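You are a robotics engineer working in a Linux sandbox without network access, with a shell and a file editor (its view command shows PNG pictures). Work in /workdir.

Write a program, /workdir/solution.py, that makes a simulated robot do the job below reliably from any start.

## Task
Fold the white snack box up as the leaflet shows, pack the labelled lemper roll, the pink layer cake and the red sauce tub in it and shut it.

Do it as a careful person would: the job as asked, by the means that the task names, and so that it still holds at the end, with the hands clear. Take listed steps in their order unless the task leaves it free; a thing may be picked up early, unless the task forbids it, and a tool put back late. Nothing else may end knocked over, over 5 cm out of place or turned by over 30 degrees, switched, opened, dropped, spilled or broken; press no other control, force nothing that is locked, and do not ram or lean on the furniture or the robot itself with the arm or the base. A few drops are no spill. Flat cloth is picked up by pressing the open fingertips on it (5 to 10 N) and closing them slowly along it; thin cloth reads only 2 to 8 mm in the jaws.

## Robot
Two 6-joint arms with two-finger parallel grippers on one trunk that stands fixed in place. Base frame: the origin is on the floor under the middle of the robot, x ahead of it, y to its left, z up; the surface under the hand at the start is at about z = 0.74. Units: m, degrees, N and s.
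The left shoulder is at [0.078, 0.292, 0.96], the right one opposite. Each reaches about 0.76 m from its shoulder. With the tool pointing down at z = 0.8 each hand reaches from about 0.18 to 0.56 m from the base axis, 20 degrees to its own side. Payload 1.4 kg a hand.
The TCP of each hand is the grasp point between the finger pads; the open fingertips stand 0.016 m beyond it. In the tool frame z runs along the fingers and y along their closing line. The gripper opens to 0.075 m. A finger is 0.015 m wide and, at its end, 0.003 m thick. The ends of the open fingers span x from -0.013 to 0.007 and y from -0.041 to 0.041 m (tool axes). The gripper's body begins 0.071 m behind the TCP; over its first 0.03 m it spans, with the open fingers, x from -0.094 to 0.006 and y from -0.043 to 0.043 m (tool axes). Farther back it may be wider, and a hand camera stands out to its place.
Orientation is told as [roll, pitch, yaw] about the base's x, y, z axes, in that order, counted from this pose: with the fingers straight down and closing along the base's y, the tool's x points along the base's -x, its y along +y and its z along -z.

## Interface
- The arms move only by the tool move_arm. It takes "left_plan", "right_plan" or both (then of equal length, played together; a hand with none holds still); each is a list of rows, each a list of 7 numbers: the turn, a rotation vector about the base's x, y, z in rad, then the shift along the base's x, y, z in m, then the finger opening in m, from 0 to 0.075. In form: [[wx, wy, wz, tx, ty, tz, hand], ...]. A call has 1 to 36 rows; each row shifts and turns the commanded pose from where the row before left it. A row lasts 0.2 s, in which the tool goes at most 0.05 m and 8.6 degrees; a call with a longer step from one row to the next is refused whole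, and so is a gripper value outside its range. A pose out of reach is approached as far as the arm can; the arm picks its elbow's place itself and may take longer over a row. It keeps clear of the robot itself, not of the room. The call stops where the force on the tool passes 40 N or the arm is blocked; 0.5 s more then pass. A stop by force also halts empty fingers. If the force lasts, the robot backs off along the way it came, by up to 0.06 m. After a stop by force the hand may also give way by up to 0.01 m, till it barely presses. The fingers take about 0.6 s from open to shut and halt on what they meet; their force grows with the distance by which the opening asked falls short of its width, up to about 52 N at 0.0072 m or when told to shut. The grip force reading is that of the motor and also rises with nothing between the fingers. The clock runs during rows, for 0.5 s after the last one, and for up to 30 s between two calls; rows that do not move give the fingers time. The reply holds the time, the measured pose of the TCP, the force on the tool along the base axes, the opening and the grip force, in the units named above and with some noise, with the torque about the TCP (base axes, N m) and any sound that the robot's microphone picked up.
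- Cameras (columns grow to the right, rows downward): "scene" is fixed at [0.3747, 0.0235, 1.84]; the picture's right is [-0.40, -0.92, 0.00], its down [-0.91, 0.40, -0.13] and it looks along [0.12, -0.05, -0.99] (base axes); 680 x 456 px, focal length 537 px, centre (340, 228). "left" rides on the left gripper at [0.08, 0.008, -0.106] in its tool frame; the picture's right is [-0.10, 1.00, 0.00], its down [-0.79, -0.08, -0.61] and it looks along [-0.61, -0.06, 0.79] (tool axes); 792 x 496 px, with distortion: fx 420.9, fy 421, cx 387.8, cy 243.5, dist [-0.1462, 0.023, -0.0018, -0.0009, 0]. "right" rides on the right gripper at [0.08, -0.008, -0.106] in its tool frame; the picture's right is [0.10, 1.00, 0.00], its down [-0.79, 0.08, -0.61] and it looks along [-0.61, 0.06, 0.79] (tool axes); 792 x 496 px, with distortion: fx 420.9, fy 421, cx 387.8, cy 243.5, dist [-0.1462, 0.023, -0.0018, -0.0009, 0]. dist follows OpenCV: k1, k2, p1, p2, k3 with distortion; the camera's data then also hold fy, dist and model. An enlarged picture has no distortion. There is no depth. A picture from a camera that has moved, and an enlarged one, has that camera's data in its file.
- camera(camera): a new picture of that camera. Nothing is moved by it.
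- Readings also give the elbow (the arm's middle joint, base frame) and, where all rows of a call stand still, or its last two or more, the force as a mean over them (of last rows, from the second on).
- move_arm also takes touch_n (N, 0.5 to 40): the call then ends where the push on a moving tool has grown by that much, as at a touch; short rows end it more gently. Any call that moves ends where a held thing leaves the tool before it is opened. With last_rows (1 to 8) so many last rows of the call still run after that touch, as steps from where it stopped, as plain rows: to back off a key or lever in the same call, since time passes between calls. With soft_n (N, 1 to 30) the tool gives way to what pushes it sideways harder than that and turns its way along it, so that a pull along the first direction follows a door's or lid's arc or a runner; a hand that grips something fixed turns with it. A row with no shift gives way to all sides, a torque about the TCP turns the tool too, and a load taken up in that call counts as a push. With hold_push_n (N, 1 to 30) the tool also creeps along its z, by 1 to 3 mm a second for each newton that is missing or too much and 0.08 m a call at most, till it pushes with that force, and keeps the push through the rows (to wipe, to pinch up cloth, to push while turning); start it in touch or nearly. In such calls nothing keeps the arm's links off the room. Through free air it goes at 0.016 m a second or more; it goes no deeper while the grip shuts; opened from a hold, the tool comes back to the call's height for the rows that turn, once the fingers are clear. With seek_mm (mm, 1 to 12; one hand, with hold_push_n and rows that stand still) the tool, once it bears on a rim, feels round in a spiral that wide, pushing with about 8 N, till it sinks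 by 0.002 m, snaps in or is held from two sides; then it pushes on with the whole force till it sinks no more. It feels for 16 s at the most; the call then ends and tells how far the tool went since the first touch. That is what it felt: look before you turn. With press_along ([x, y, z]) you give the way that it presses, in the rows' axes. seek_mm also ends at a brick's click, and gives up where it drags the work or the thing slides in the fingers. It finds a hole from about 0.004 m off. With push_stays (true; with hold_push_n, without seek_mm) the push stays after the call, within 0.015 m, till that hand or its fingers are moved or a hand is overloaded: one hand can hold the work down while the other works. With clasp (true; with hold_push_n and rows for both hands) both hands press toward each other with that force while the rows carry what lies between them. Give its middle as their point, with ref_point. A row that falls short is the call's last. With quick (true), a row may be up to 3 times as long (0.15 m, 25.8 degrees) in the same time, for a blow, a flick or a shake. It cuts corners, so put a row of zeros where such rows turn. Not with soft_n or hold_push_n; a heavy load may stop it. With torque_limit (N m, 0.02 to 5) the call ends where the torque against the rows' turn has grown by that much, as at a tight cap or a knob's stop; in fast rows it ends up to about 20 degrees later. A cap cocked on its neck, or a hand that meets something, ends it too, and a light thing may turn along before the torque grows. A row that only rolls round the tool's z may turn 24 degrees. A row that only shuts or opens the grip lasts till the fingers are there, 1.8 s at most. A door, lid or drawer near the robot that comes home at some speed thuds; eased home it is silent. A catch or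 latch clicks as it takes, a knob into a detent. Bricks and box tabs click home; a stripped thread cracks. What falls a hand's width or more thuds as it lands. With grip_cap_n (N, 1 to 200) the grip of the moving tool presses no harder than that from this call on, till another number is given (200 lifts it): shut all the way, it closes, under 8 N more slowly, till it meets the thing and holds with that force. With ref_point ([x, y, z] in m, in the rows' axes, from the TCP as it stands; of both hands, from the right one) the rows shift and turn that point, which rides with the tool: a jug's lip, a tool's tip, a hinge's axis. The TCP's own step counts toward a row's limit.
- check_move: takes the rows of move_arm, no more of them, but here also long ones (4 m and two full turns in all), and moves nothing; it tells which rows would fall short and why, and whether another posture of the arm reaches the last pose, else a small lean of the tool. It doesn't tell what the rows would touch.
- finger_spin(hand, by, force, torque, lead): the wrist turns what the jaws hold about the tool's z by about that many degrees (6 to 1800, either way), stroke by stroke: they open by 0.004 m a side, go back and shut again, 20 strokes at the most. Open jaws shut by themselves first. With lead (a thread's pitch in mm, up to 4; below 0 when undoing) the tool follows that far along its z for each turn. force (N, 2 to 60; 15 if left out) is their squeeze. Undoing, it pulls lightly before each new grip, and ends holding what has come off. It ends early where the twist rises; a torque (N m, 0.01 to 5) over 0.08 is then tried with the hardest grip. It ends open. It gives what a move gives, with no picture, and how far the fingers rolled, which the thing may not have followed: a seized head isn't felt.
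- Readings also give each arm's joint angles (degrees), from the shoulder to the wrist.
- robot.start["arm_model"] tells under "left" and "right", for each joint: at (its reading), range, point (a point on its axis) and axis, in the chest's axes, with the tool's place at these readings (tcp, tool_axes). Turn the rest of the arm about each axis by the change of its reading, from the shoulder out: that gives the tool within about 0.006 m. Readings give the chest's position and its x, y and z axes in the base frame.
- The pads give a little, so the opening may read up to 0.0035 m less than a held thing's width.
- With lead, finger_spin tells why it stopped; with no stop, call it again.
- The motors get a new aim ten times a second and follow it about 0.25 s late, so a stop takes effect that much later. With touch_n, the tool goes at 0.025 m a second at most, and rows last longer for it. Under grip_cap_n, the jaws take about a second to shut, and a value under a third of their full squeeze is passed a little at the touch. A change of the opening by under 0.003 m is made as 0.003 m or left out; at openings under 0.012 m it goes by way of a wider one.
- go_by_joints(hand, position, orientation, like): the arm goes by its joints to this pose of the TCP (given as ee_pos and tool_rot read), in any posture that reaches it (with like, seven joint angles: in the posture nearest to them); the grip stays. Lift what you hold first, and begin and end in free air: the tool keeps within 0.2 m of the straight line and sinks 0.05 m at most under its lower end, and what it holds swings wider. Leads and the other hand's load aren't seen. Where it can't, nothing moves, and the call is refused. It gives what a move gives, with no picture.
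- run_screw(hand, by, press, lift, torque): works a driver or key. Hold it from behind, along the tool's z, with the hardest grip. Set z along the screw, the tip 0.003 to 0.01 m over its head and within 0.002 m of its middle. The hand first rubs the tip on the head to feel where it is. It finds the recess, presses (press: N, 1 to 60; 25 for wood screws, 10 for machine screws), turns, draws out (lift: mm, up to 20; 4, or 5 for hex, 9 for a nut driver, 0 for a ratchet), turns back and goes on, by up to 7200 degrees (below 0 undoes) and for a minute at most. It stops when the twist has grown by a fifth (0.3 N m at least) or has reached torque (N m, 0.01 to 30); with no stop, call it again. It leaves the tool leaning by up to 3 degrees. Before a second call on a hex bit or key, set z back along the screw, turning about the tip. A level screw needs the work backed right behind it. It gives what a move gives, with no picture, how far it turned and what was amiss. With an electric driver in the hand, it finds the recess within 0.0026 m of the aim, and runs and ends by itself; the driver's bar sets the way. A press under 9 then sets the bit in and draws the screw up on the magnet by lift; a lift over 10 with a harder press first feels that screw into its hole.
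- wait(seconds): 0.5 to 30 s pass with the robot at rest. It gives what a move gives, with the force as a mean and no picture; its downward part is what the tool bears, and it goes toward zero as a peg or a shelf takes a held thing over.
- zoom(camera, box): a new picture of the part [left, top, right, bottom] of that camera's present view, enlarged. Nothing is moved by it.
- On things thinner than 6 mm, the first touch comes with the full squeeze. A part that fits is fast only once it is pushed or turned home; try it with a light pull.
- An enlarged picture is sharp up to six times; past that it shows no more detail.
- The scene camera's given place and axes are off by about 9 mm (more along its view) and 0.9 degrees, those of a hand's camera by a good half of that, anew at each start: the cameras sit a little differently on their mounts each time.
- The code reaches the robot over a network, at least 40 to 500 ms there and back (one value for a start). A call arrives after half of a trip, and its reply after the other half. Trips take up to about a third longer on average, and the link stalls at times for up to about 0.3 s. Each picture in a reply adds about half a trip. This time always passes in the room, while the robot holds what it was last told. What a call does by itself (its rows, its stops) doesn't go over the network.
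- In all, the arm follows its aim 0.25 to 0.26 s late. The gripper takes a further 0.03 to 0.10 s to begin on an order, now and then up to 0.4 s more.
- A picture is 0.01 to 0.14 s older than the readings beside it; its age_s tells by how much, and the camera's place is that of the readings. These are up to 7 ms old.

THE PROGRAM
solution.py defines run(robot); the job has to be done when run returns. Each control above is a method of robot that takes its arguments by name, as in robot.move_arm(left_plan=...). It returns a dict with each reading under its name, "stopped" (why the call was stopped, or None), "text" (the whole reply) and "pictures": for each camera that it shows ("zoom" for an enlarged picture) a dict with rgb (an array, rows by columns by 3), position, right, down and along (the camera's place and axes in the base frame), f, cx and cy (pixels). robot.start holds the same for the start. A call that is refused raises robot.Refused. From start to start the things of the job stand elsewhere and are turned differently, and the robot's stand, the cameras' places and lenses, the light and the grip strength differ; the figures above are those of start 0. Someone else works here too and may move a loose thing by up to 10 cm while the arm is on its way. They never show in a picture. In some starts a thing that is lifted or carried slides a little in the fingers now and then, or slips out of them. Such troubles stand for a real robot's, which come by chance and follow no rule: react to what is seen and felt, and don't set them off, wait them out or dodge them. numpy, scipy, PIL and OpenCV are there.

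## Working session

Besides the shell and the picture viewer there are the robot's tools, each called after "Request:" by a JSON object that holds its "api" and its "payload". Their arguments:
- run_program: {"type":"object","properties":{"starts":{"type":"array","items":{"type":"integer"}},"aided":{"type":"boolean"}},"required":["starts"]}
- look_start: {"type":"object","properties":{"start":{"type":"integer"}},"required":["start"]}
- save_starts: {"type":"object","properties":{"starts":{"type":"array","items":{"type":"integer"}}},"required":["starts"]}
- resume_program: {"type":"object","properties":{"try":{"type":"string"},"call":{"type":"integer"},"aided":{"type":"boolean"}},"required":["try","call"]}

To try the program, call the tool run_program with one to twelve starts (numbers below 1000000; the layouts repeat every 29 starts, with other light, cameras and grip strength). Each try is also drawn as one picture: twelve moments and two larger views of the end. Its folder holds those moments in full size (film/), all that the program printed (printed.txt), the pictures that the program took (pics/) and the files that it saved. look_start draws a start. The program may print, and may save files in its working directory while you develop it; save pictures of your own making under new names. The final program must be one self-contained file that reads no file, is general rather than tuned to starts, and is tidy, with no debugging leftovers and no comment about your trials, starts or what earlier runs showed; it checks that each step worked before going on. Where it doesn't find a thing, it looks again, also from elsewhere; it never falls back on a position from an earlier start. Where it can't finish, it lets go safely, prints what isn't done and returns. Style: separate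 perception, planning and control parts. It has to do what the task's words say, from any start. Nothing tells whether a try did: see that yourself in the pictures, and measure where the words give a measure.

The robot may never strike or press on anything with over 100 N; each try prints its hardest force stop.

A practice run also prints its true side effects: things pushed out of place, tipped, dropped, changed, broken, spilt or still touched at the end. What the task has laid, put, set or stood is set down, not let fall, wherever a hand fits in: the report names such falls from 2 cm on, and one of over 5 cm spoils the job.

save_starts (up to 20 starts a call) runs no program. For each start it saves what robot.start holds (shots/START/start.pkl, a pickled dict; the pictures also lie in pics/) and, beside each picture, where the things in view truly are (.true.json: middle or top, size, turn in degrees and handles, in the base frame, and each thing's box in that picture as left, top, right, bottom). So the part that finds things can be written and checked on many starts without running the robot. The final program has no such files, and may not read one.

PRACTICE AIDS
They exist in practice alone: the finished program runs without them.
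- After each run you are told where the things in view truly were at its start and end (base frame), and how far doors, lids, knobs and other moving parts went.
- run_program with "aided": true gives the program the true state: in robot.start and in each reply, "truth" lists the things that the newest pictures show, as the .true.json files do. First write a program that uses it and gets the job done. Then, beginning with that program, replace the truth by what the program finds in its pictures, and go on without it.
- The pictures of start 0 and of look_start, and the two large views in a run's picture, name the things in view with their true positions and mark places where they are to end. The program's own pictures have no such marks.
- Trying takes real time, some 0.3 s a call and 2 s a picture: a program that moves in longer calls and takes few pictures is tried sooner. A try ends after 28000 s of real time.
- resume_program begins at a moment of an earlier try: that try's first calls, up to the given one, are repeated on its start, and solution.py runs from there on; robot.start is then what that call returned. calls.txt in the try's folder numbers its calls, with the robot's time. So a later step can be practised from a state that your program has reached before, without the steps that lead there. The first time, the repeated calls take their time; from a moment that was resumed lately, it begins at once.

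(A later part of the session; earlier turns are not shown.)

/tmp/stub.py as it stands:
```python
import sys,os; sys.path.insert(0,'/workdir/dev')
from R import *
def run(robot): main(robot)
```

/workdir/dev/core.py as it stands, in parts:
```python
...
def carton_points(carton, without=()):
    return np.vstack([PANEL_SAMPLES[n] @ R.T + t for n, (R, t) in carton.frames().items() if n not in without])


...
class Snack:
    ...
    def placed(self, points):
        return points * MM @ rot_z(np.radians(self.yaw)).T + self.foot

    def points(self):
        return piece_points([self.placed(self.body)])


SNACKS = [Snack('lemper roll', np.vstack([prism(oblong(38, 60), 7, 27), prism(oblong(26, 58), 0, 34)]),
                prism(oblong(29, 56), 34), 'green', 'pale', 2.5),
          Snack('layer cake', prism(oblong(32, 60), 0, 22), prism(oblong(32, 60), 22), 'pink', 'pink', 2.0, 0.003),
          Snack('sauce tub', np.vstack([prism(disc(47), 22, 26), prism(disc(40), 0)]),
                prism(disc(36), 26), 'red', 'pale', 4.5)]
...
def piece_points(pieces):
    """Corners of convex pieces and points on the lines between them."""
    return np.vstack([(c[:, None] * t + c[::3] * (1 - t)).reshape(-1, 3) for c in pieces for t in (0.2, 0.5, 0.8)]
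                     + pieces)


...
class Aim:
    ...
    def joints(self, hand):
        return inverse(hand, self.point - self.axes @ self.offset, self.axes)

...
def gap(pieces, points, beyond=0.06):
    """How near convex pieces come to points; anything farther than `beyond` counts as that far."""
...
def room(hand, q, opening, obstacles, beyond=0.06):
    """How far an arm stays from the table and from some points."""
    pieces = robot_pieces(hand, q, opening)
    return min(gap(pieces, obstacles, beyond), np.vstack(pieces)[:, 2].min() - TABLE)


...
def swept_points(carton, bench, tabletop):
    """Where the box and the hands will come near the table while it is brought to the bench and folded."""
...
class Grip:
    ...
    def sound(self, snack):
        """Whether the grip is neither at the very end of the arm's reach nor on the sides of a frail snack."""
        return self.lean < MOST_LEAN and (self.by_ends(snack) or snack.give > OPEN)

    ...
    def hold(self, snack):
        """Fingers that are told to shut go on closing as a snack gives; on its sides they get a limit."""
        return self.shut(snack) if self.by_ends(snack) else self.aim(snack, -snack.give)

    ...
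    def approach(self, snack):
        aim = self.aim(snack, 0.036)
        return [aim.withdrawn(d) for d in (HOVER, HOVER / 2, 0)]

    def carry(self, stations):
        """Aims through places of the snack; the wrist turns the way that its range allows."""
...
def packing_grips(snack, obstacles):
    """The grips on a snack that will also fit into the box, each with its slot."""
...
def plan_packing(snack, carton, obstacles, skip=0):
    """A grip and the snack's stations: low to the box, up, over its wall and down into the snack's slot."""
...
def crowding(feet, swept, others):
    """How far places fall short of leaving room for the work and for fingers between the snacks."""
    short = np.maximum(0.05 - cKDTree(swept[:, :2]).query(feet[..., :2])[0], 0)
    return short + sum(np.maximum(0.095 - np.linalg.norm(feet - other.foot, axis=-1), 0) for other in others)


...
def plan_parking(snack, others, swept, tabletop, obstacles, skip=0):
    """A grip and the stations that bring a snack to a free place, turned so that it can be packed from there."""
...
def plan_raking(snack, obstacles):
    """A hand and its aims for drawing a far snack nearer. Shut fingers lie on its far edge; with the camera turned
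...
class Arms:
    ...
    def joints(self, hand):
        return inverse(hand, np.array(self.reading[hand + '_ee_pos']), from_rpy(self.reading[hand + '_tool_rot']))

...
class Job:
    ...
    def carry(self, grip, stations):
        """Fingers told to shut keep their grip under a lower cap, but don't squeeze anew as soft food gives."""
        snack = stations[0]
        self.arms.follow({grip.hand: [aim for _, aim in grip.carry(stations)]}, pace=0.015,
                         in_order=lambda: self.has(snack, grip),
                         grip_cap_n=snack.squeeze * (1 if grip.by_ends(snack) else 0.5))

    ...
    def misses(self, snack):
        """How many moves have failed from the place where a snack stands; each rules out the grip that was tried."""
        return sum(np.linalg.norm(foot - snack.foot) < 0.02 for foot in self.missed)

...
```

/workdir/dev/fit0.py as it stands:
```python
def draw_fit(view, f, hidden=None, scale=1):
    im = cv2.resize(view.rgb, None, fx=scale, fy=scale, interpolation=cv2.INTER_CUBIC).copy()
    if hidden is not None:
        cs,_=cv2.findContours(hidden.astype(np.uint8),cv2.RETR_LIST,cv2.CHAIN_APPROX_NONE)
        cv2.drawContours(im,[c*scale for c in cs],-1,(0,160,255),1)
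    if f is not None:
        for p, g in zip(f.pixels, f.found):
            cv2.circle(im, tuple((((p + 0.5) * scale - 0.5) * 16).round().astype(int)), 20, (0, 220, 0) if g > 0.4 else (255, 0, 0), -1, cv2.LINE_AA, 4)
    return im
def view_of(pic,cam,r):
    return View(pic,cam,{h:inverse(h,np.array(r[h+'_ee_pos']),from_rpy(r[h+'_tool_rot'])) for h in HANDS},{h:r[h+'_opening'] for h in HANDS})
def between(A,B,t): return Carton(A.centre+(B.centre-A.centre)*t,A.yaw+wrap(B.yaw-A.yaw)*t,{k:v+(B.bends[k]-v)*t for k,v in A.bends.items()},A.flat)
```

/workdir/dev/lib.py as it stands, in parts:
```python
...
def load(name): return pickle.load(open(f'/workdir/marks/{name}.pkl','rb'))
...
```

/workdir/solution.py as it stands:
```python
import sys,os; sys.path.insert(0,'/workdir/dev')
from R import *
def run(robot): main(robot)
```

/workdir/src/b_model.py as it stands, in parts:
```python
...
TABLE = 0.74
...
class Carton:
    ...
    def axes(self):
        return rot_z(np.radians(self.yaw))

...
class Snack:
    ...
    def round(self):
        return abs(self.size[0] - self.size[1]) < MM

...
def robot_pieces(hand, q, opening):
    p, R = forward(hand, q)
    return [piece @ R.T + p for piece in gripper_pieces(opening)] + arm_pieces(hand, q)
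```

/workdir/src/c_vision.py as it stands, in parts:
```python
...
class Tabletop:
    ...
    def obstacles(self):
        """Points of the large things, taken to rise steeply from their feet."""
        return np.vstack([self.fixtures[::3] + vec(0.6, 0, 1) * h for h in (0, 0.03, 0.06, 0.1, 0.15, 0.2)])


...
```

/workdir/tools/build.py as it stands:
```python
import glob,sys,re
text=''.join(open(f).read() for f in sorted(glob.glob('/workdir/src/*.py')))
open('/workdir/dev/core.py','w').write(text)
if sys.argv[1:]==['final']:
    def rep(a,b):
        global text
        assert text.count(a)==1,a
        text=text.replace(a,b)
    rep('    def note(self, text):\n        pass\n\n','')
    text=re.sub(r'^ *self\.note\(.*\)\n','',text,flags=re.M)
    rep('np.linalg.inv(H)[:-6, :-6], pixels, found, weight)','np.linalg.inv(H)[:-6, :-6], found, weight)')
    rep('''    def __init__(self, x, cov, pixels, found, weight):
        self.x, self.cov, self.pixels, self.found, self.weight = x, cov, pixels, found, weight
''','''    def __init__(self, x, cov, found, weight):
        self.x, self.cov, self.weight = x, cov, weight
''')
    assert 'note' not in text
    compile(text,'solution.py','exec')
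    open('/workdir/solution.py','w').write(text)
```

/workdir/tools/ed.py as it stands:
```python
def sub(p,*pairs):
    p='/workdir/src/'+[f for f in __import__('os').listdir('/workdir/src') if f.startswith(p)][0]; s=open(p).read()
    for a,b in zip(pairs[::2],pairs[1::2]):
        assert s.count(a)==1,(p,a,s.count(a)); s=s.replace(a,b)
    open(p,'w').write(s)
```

```bash
cd /workdir; ls runs/145_start353/pics | grep -E '^0(5[6-9]|6[0-9])' | tr '\n' ' '; ls runs/145_start380/pics | grep -E '^0(5[6-9]|6[0-9]|8[0-9])' | tr '\n' ' '; ls runs/145_start353 runs/145_start353/film; cat > /tmp/d353.py <<'E'
import sys,pickle,json,time; sys.path.insert(0,'/workdir/dev')
from H import *
np.set_printoptions(precision=3,suppress=True)
for st in (353,380):
    m=pickle.load(open('/workdir/runs/145_start%d/0.pkl'%st,'rb')); J=m['J']
    swept=swept_points(J.carton,J.bench,J.tabletop)
    for name in list(J.loose)[:2]:
        s=J.loose[name]; obs=J.obstacles(but=name); others=[o for n,o in J.loose.items() if n!=name]
        for skip in (0,1):
            g,stn=plan_parking(s,others,swept,J.tabletop,obs,skip)
            a=g.hold(stn[-1]); q=a.joints(g.hand); pcs=robot_pieces(g.hand,q,a.opening)
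            print(st,name,skip,vars(g),s.foot,stn[-1].foot,'q',np.degrees(q).round(),'z',a.axes[:,2],'x',a.axes[:,0]); print('   low',[round((p[:,2].min()-TABLE)*1e3) for p in pcs],'room',room(g.hand,q,a.opening,obs))
            if skip==0: keep=stn[-1]
        J.loose[name]=keep
E
python3 /tmp/d353.py; grep -n "FINGER =" -B3 -A32 src/b_model.py
```

```text
056_zoom.json 056_zoom.png 057_scene.json 057_scene.png 058_zoom.json 058_zoom.png 059_zoom.json 059_zoom.png 061_left.json 061_left.png 064_left.json 064_left.png 056_zoom.json 056_zoom.png 058_left.json 058_left.png 061_left.json 061_left.png 065_left.json 065_left.png 068_left.json 068_left.png 080_scene.json 080_scene.png 081_zoom.json 081_zoom.png 082_zoom.json 082_zoom.png 084_left.json 084_left.png 087_left.json 087_left.png runs/145_start353:
0.pkl
1.pkl
10.pkl
11.pkl
12.pkl
13.pkl
14.pkl
15.pkl
16.pkl
17.pkl
2.pkl
3.pkl
4.pkl
5.pkl
6.pkl
7.pkl
8.pkl
9.pkl
calls.txt
film
film.png
fit01.jpg
fit02.jpg
fit03.jpg
fit04.jpg
fit05.jpg
fit06.jpg
fit07.jpg
fit08.jpg
fit09.jpg
fit10.jpg
fit11.jpg
fit12.jpg
fit13.jpg
fit14.jpg
fit15.jpg
fit16.jpg
fit17.jpg
fit18.jpg
fit19.jpg
fit20.jpg
fit21.jpg
fit22.jpg
fit23.jpg
fit24.jpg
fit25.jpg
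fit26.jpg
fit27.jpg
fit28.jpg
fit29.jpg
fit30.jpg
fit31.jpg
fit32.jpg
fit33.jpg
fit34.jpg
fit35.jpg
fit36.jpg
fit37.jpg
fit38.jpg
fit39.jpg
fit40.jpg
fit41.jpg
fit42.jpg
fit43.jpg
fit44.jpg
fit45.jpg
fit46.jpg
fit47.jpg
fit48.jpg
fit49.jpg
fit50.jpg
fit51.jpg
fit52.jpg
fit53.jpg
fit54.jpg
fit55.jpg
fit56.jpg
fit57.jpg
fit58.jpg
fit59.jpg
fit60.jpg
fit61.jpg
fit62.jpg
fit63.jpg
fit64.jpg
fit65.jpg
fit66.jpg
fit67.jpg
fit68.jpg
fit69.jpg
fit70.jpg
fit71.jpg
fit72.jpg
fit73.jpg
fit74.jpg
fit75.jpg
fit76.jpg
fit77.jpg
fit78.jpg
fit79.jpg
fit80.jpg
fit81.jpg
fit82.jpg
fit83.jpg
fit84.jpg
fit85.jpg
log.txt
map.png
pics
printed.txt
solution.py

runs/145_start353/film:
00_0s.png
01_33s.png
02_62s.png
03_101s.png
04_139s.png
05_173s.png
06_263s.png
07_376s.png
08_496s.png
09_586s.png
10_688s.png
11_728s.png
353 lemper roll 0 {'hand': 'left', 'heading': 90, 'lean': -30, 'tilt': 0, 'short': np.float64(0.0)} [0.246 0.082 0.74 ] [0.364 0.364 0.74 ] q [ 11.  31. 137.   8. 120. -98.] z [ 0.155  0.475 -0.866] x [0.269 0.823 0.5  ]
   low [7, 7, 42, 42, 39, 63, 116, 149, 108, 143, 199, 196] room 0.007437822173508968
353 lemper roll 1 {'hand': 'left', 'heading': 90, 'lean': -30, 'tilt': -6, 'short': np.float64(0.0)} [0.246 0.082 0.74 ] [0.364 0.364 0.74 ] q [ 12.  33. 131.  18. 120. -97.] z [ 0.069  0.503 -0.861] x [0.319 0.807 0.497]
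   low [7, 13, 40, 48, 37, 66, 119, 149, 109, 147, 199, 195] room 0.0074352015002000504
353 layer cake 0 {'hand': 'left', 'heading': 90, 'lean': -30, 'tilt': 0, 'short': np.float64(0.0)} [0.25  0.204 0.74 ] [0.444 0.428 0.74 ] q [  -1.   41.  114.   17.  119. -105.] z [ 0.1    0.49  -0.866] x [0.174 0.848 0.5  ]
   low [7, 7, 42, 42, 39, 63, 116, 149, 106, 140, 190, 188] room 0.004501897077830885
353 layer cake 1 {'hand': 'left', 'heading': 78, 'lean': -30, 'tilt': 0, 'short': np.float64(0.0)} [0.25  0.204 0.74 ] [0.444 0.428 0.74 ] q [-36.  46. 104.  30.  60.  90.] z [ 0.297 -0.402 -0.866] x [ 0.514 -0.697  0.5  ]
   low [7, 7, 42, 42, 39, 63, 116, 149, 110, 146, 187, 185] room 0.007437822173508968
380 lemper roll 0 {'hand': 'left', 'heading': 270, 'lean': 15, 'tilt': 0, 'short': np.float64(0.0)} [0.454 0.311 0.74 ] [0.364 0.316 0.74 ] q [ -2.  24. 129.  19. 103.  60.] z [ 0.117  0.231 -0.966] x [-0.438 -0.861 -0.259]
   low [7, 7, 77, 77, 91, 113, 109, 95, 155, 189, 238, 200] room 0.006960860073969788
380 lemper roll 1 {'hand': 'left', 'heading': 270, 'lean': 0, 'tilt': 0, 'short': np.float64(0.0)} [0.454 0.311 0.74 ] [0.364 0.316 0.74 ] q [ -9.  31. 120.  30.  90.  54.] z [ 0.  0. -1.] x [-0.454 -0.891  0.   ]
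   low [8, 8, 83, 83, 95, 114, 136, 126, 154, 190, 232, 196] room 0.008499999999999952
380 layer cake 0 {'hand': 'left', 'heading': 90, 'lean': -30, 'tilt': 0, 'short': np.float64(0.0)} [0.223 0.19  0.74 ] [0.348 0.412 0.74 ] q [  2.  31. 137.   8. 120. -98.] z [ 0.076  0.494 -0.866] x [0.132 0.856 0.5  ]
   low [7, 7, 42, 42, 39, 63, 116, 149, 108, 143, 199, 196] room 0.006908652115934555
380 layer cake 1 {'hand': 'left', 'heading': 78, 'lean': -30, 'tilt': 0, 'short': np.float64(0.0)} [0.223 0.19  0.74 ] [0.348 0.412 0.74 ] q [   1.   27.  146.   -4.  118. -113.] z [ 0.177  0.468 -0.866] x [0.307 0.81  0.5  ]
   low [7, 7, 42, 42, 39, 63, 116, 149, 104, 137, 202, 198] room 0.004570148269399943
224-FINGER_SECTIONS = np.array([[(5, 0, 16), (-8, 0, 15), (6, 3, 15), (-8, 3, 15)],
225-                            [(11, 0, -58), (11, 22, -58), (-59, 0, -58), (-59, 16, -58)],
226-                            [(12, 0, -72), (12, 23, -72), (-90, 0, -72), (-90, 16, -72)]], float)
227:FINGER = [np.vstack(FINGER_SECTIONS[:2]), np.vstack(FINGER_SECTIONS[1:])]
228-PALM = [cuboid((-94, 6), (-50, 50), (-95, -71)), rod(vec(-44, 0, -90), vec(-44, 0, -140), 34)]
229-CAMERA_MOUNT = [rod(vec(-20, 0, -125), vec(85, 0, -118), 7), cuboid((72, 106), (-24, 24), (-136, -102))]
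230-
231-
232-def gripper_pieces(opening):
233-    """The gripper's pieces in the tool frame (m): fingers, palm, camera."""
234-    fingers = [(piece + vec(0, opening / MM / 2, 0)) * vec(1, s, 1) for piece in FINGER for s in (1, -1)]
235-    return [piece * MM for piece in fingers + PALM + CAMERA_MOUNT]
236-
237-
238-def slider_piece(opening, hand):
239-    """The plate that carries one finger and reaches across the hand camera's view."""
240-    ends = (vec(-38, 24) + opening / MM / 2) * SIDE[hand]
241-    return cuboid((-20, 12), ends, (-80, -66)) * MM
242-
243-
244-def arm_pieces(hand, q):
245-    """Wrist motor, wrist, forearm and upper arm in the base frame."""
246-    _, _, joints, axes = arm_links(hand, q)
247-    motor = rod(joints[4] - 0.035 * SIDE[hand] * axes[4], joints[4] + 0.098 * SIDE[hand] * axes[4], 0.036)
248-    return [motor] + [rod(joints[i], joints[i + 1], 0.048) for i in (3, 2, 1)]
249-
250-
251-def robot_pieces(hand, q, opening):
252-    p, R = forward(hand, q)
253-    return [piece @ R.T + p for piece in gripper_pieces(opening)] + arm_pieces(hand, q)
```

```bash
cd /workdir; awk '/^class Snack/{p=1;print;next} /^(class|def) /{p=0} p' src/b_model.py; grep -n "^SNACKS" -A6 src/b_model.py; cat /tmp/gr.py; grep -n "points()" src/*.py
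```

```text
class Snack:
    """Shape and colours of a thing to pack, the grip that it bears (N), how far its sides may be pushed in (m),
    and where it stands."""

    def __init__(self, name, body, face, colour, face_colour, squeeze, give=1.0, foot=0 * Z, yaw=0.0):
        self.name, self.body, self.face, self.colour, self.face_colour = name, body, face, colour, face_colour
        self.squeeze, self.give, self.foot, self.yaw = squeeze, give, foot, yaw

    @property
    def size(self):
        return np.ptp(self.body, axis=0) * MM

    @property
    def round(self):
        return abs(self.size[0] - self.size[1]) < MM

    def at(self, foot, yaw):
        return Snack(**{**vars(self), 'foot': np.array(foot, float), 'yaw': yaw})

    def placed(self, points):
        return points * MM @ rot_z(np.radians(self.yaw)).T + self.foot

    def points(self):
        return piece_points([self.placed(self.body)])


SNACKS = [Snack('lemper roll', np.vstack([prism(oblong(38, 60), 7, 27), prism(oblong(26, 58), 0, 34)]),
                prism(oblong(29, 56), 34), 'green', 'pale', 2.5),
          Snack('layer cake', prism(oblong(32, 60), 0, 22), prism(oblong(32, 60), 22), 'pink', 'pink', 2.0, 0.003),
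          Snack('sauce tub', np.vstack([prism(disc(47), 22, 26), prism(disc(40), 0)]),
                prism(disc(36), 26), 'red', 'pale', 4.5)]


# ----------------------------------------------------------------------------
# The robot's shape, as convex pieces given by their corners
# ----------------------------------------------------------------------------
197:SNACKS = [Snack('lemper roll', np.vstack([prism(oblong(38, 60), 7, 27), prism(oblong(26, 58), 0, 34)]),
198-                prism(oblong(29, 56), 34), 'green', 'pale', 2.5),
199-          Snack('layer cake', prism(oblong(32, 60), 0, 22), prism(oblong(32, 60), 22), 'pink', 'pink', 2.0, 0.003),
200-          Snack('sauce tub', np.vstack([prism(disc(47), 22, 26), prism(disc(40), 0)]),
201-                prism(disc(36), 26), 'red', 'pale', 4.5)]
202-
203-
import sys; sys.path.insert(0,'/workdir/dev')
from L import *
SN={'lemper roll':'labelled lemper roll','layer cake':'pink layer cake'}
obs=np.array([[2.,2,2]])
for s in range(29):
    T={}
    for f in glob.glob('/workdir/shots/%d/pics/*.true.json'%s)+glob.glob('/workdir/shots/%d/*.true.json'%s):
        d=json.load(open(f)); 
        for t in (d if isinstance(d,list) else d.get('things',d.get('truth'))): T[t['name']]=t
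    out='%2d'%s
    for sn in SNACKS[:2]:
        t=T.get(SN[sn.name])
        if not t: out+=' ?'; continue
        k=sn.at(vec(*t['centre'][:2],TABLE),t['yaw'])
        g=next(any_grips(k,obs),None)
        d=min(np.linalg.norm(level(k.foot-SHOULDER[h])) for h in HANDS)
        out+=' | %s d%.3f '%(sn.name[-4:],d)+('none' if g is None else '%s h%d l%d t%d s%.0f bite%.0f %s'%(g.hand[0],g.heading,g.lean,g.tilt,g.short*1e3,g.bite(k)*1e3,'' if g.by_ends(k) else 'SIDE'))
    print(out)
src/g_job.py:45:        snacks = [snack.points() for name, snack in self.loose.items() if name != but]
```

```bash
cd /workdir; python3 - <<'E'
import sys; sys.path.insert(0,'tools')
from ed import sub
sub('b',"""    def points(self):
        return piece_points([self.placed(self.body)])
""","""    def points(self, headroom=0.0):
        \"\"\"Points of the snack, grown by some headroom, and by half as much to each side.\"\"\"
        return piece_points([self.placed(self.body * (1 + headroom / self.size))])
""")
sub('g',"""    def obstacles(self, but=None):
        snacks = [snack.points() for name, snack in self.loose.items() if name != but]
        return np.vstack([carton_points(self.carton, ('base',)), self.tabletop.obstacles()] + snacks)
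""","""    def obstacles(self, but=None, headroom=0.0):
        snacks = [snack.points(headroom) for name, snack in self.loose.items() if name != but]
        return np.vstack([carton_points(self.carton, ('base',)), self.tabletop.obstacles()] + snacks)
""")
sub('g',"""    def park(self, name):
""","""    def plan_move(self, snack, planner):
        \"\"\"A plan that keeps well above the other snacks, for the soft arm sags; failing that, one that clears them.\"\"\"
        plans = (planner(self.obstacles(snack.name, headroom), self.misses(snack)) for headroom in (0.014, 0.0))
        return next(filter(None, plans), None)

    def park(self, name):
""")
sub('g',"""        obstacles = self.obstacles(but=snack.name)
        for may_rake in (True, True, True, False):
            plan = plan_parking(snack, others, swept, self.tabletop, obstacles, self.misses(snack))
            easy = plan and plan[0].sound(snack) and self.misses(snack) < 2
            raking = may_rake and not easy and plan_raking(snack, obstacles)
""","""        for may_rake in (True, True, True, False):
            plan = self.plan_move(snack, partial(plan_parking, snack, others, swept, self.tabletop))
            easy = plan and plan[0].sound(snack) and self.misses(snack) < 2
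            raking = may_rake and not easy and plan_raking(snack, self.obstacles(but=snack.name))
""")
sub('g',"""            plan = plan_packing(snack, self.carton, self.obstacles(but=name), self.misses(snack))
""","""            plan = self.plan_move(snack, partial(plan_packing, snack, self.carton))
""")
E
grep -n "^import\|^from" src/a_math.py; grep -n "import" tools/build.py
```

```text
7:import re
8:from itertools import islice, product
10:import numpy as np
11:import cv2
12:from scipy.spatial import ConvexHull, cKDTree
13:from scipy.spatial.transform import Rotation
1:import glob,sys,re
```

```bash
cd /workdir; sed -i 's/^from itertools import islice, product/from functools import partial\nfrom itertools import islice, product/' src/a_math.py; python3 tools/build.py; cat > /tmp/hr.py <<'E'
import sys,pickle,glob,time; sys.path.insert(0,'/workdir/dev')
from H import *
done={}
for f in sorted(glob.glob('/workdir/runs/*/0.pkl'),reverse=True):
    st=int(f.split('start')[-1].split('/')[0])
    done.setdefault(st%29,f)
part=int(sys.argv[1])
def d(p): 
    if not p: return 'none'
    g=p[0]; return '%s h%d l%d t%d s%.0f->%s'%(g.hand[0],g.heading,g.lean,g.tilt,g.short*1e3,(p[1][-1].foot[:2]*1e3).round().astype(int))
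for lay,f in sorted(done.items()):
    if lay%2!=part: continue
    J=pickle.load(open(f,'rb'))['J']; out='%d'%lay; t=time.time()
    for n,s in J.loose.items(): s.give=[k.give for k in SNACKS if k.name==n][0]
    swept=swept_points(J.carton,J.bench,J.tabletop)
    for name in J.loose:
        s=J.loose[name]; others=[o for n,o in J.loose.items() if n!=name]
        if not (crowding(s.foot,swept,[])>0.008 or not any(packing_grips(s,J.obstacles(name)))): continue
        a,b=(plan_parking(s,others,swept,J.tabletop,J.obstacles(name,h),0) for h in (0.014,0))
        if d(a)!=d(b): out+=' | park %s %s WAS %s'%(name[-4:],d(a),d(b))
        if a or b: J.loose[name]=(a or b)[1][-1]
    C=pickle.load(open('/workdir/runs/145_start401/10.pkl','rb'))['J'].carton
    for name in list(J.loose):
        s=J.loose.pop(name)
        a,b=(plan_packing(s,C,np.vstack([carton_points(C,('base',))]+[o.points(h) for o in J.loose.values()])) for h in (0.014,0))
        if d(a)!=d(b) or not a: out+=' | pack %s %s WAS %s'%(name[-4:],d(a),d(b))
    print(out,'%.0fs'%(time.time()-t),flush=True)
E
(python3 /tmp/hr.py 0 > /tmp/h0.txt 2>&1 & python3 /tmp/hr.py 1 > /tmp/h1.txt 2>&1; wait); cat /tmp/h0.txt /tmp/h1.txt
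```

```text
0 3s
2 3s
4 | park cake l h180 l38 t0 s0->[364 348] WAS l h180 l38 t0 s0->[572 428] 12s
6 3s
8 3s
10 3s
12 3s
14 3s
16 3s
18 3s
20 2s
22 3s
24 3s
26 3s
28 3s
1 3s
3 | park cake l h270 l-30 t0 s0->[332 428] WAS l h270 l-30 t0 s0->[348 412] 3s
5 | park cake l h90 l-30 t0 s0->[572 332] WAS l h90 l-30 t0 s0->[444 428] 5s
7 2s
9 3s
11 3s
13 2s
15 3s
17 3s
19 3s
21 2s
23 | park cake none WAS l h90 l28 t0 s0->[572 444] 136s
25 3s
27 2s
```

```bash
cd /workdir; cat > /tmp/l23.py <<'E'
import sys,pickle,glob,time; sys.path.insert(0,'/workdir/dev')
from H import *
np.set_printoptions(precision=3,suppress=True)
for lay in (23,4):
  f=[f for f in sorted(glob.glob('/workdir/runs/*/0.pkl'),reverse=True) if int(f.split('start')[-1].split('/')[0])%29==lay][0]
  J=pickle.load(open(f,'rb'))['J']; print(f,{n:(s.foot[:2],s.yaw) for n,s in J.loose.items()})
  swept=swept_points(J.carton,J.bench,J.tabletop)
  for name in list(J.loose)[:2]:
    s=J.loose[name]; others=[o for n,o in J.loose.items() if n!=name]
    if not (crowding(s.foot,swept,[])>0.008 or not any(packing_grips(s,J.obstacles(name)))): continue
    g,stn=plan_parking(s,others,swept,J.tabletop,J.obstacles(name,0),0)
    print(name,vars(g),[k.foot for k in stn])
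    pts=np.vstack([o.points() for o in others])
    print([round(gap(robot_pieces(g.hand,a.joints(g.hand),a.opening),pts)*1e3) for a in g.approach(s)+[a for _,a in g.carry(stn)]],[round(gap([k.placed(k.body)],pts)*1e3) for k,_ in g.carry(stn)])
    J.loose[name]=stn[-1]
E
python3 /tmp/l23.py
```

```text
/workdir/runs/093_start110/0.pkl {'lemper roll': (array([0.464, 0.274]), np.float64(92.25)), 'layer cake': (array([0.626, 0.221]), np.float64(209.54999999999995)), 'sauce tub': (array([ 0.493, -0.347]), np.float64(0.0))}
lemper roll {'hand': 'left', 'heading': 90, 'lean': 15, 'tilt': 0, 'short': np.float64(0.0)} [array([0.464, 0.274, 0.74 ]), array([0.464, 0.274, 0.752]), array([0.572, 0.348, 0.752]), array([0.572, 0.348, 0.74 ])]
[60, 60, 60, 60, 60, 60, 60, 60, 60] [60, 60, 60, 58, 60, 60]
layer cake {'hand': 'left', 'heading': 90, 'lean': 28, 'tilt': 0, 'short': np.float64(0.0)} [array([0.626, 0.221, 0.74 ]), array([0.626, 0.221, 0.785]), array([0.572, 0.444, 0.785]), array([0.572, 0.444, 0.74 ])]
[60, 60, 58, 60, 40, 13, 14, 17, 13, 32, 25, 19] [60, 35, 11, 11, 11, 11, 29, 29, 29]
/workdir/runs/145_start410/0.pkl {'lemper roll': (array([0.518, 0.119]), np.float64(96.75)), 'layer cake': (array([0.663, 0.185]), np.float64(69.75)), 'sauce tub': (array([ 0.349, -0.486]), np.float64(0.0))}
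lemper roll {'hand': 'left', 'heading': 90, 'lean': 15, 'tilt': 0, 'short': np.float64(0.0)} [array([0.518, 0.119, 0.74 ]), array([0.518, 0.119, 0.752]), array([0.572, 0.332, 0.752]), array([0.572, 0.332, 0.74 ])]
[60, 60, 60, 60, 60, 56, 60, 60, 60, 60] [60, 60, 55, 60, 60, 60, 60]
layer cake {'hand': 'left', 'heading': 180, 'lean': 38, 'tilt': 0, 'short': np.float64(0.0)} [array([0.663, 0.185, 0.74 ]), array([0.663, 0.185, 0.785]), array([0.572, 0.428, 0.785]), array([0.572, 0.428, 0.74 ])]
[60, 47, 47, 47, 49, 49, 54, 28, 14, 21, 49, 38, 37] [60, 60, 53, 23, 11, 11, 11, 24, 24, 24]
```

```bash
cd /workdir; python3 - <<'E'
import sys; sys.path.insert(0,'tools')
from ed import sub
sub('g',"""        plans = (planner(self.obstacles(snack.name, headroom), self.misses(snack)) for headroom in (0.014, 0.0))
""","""        plans = (planner(self.obstacles(snack.name, headroom), self.misses(snack)) for headroom in (0.014, 0.006, 0))
""")
E
python3 tools/build.py; awk 'length>120' dev/core.py | grep -v note; cp /tmp/stub.py solution.py; python3 -c "
used={294,300,301,305,307,308,310,314,316,322,323,343,351,352,353,358,372,380,381,401,409,410,430,459}
for lay in (3,5,23,24,4): print(lay,[s for s in range(302,560) if s%29==lay and s not in used])"
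```

```text
3 [438, 467, 496, 525, 554]
5 [324, 382, 411, 440, 469, 498, 527, 556]
23 [313, 342, 371, 400, 429, 458, 487, 516, 545]
24 [488, 517, 546]
4 [439, 468, 497, 526, 555]
```

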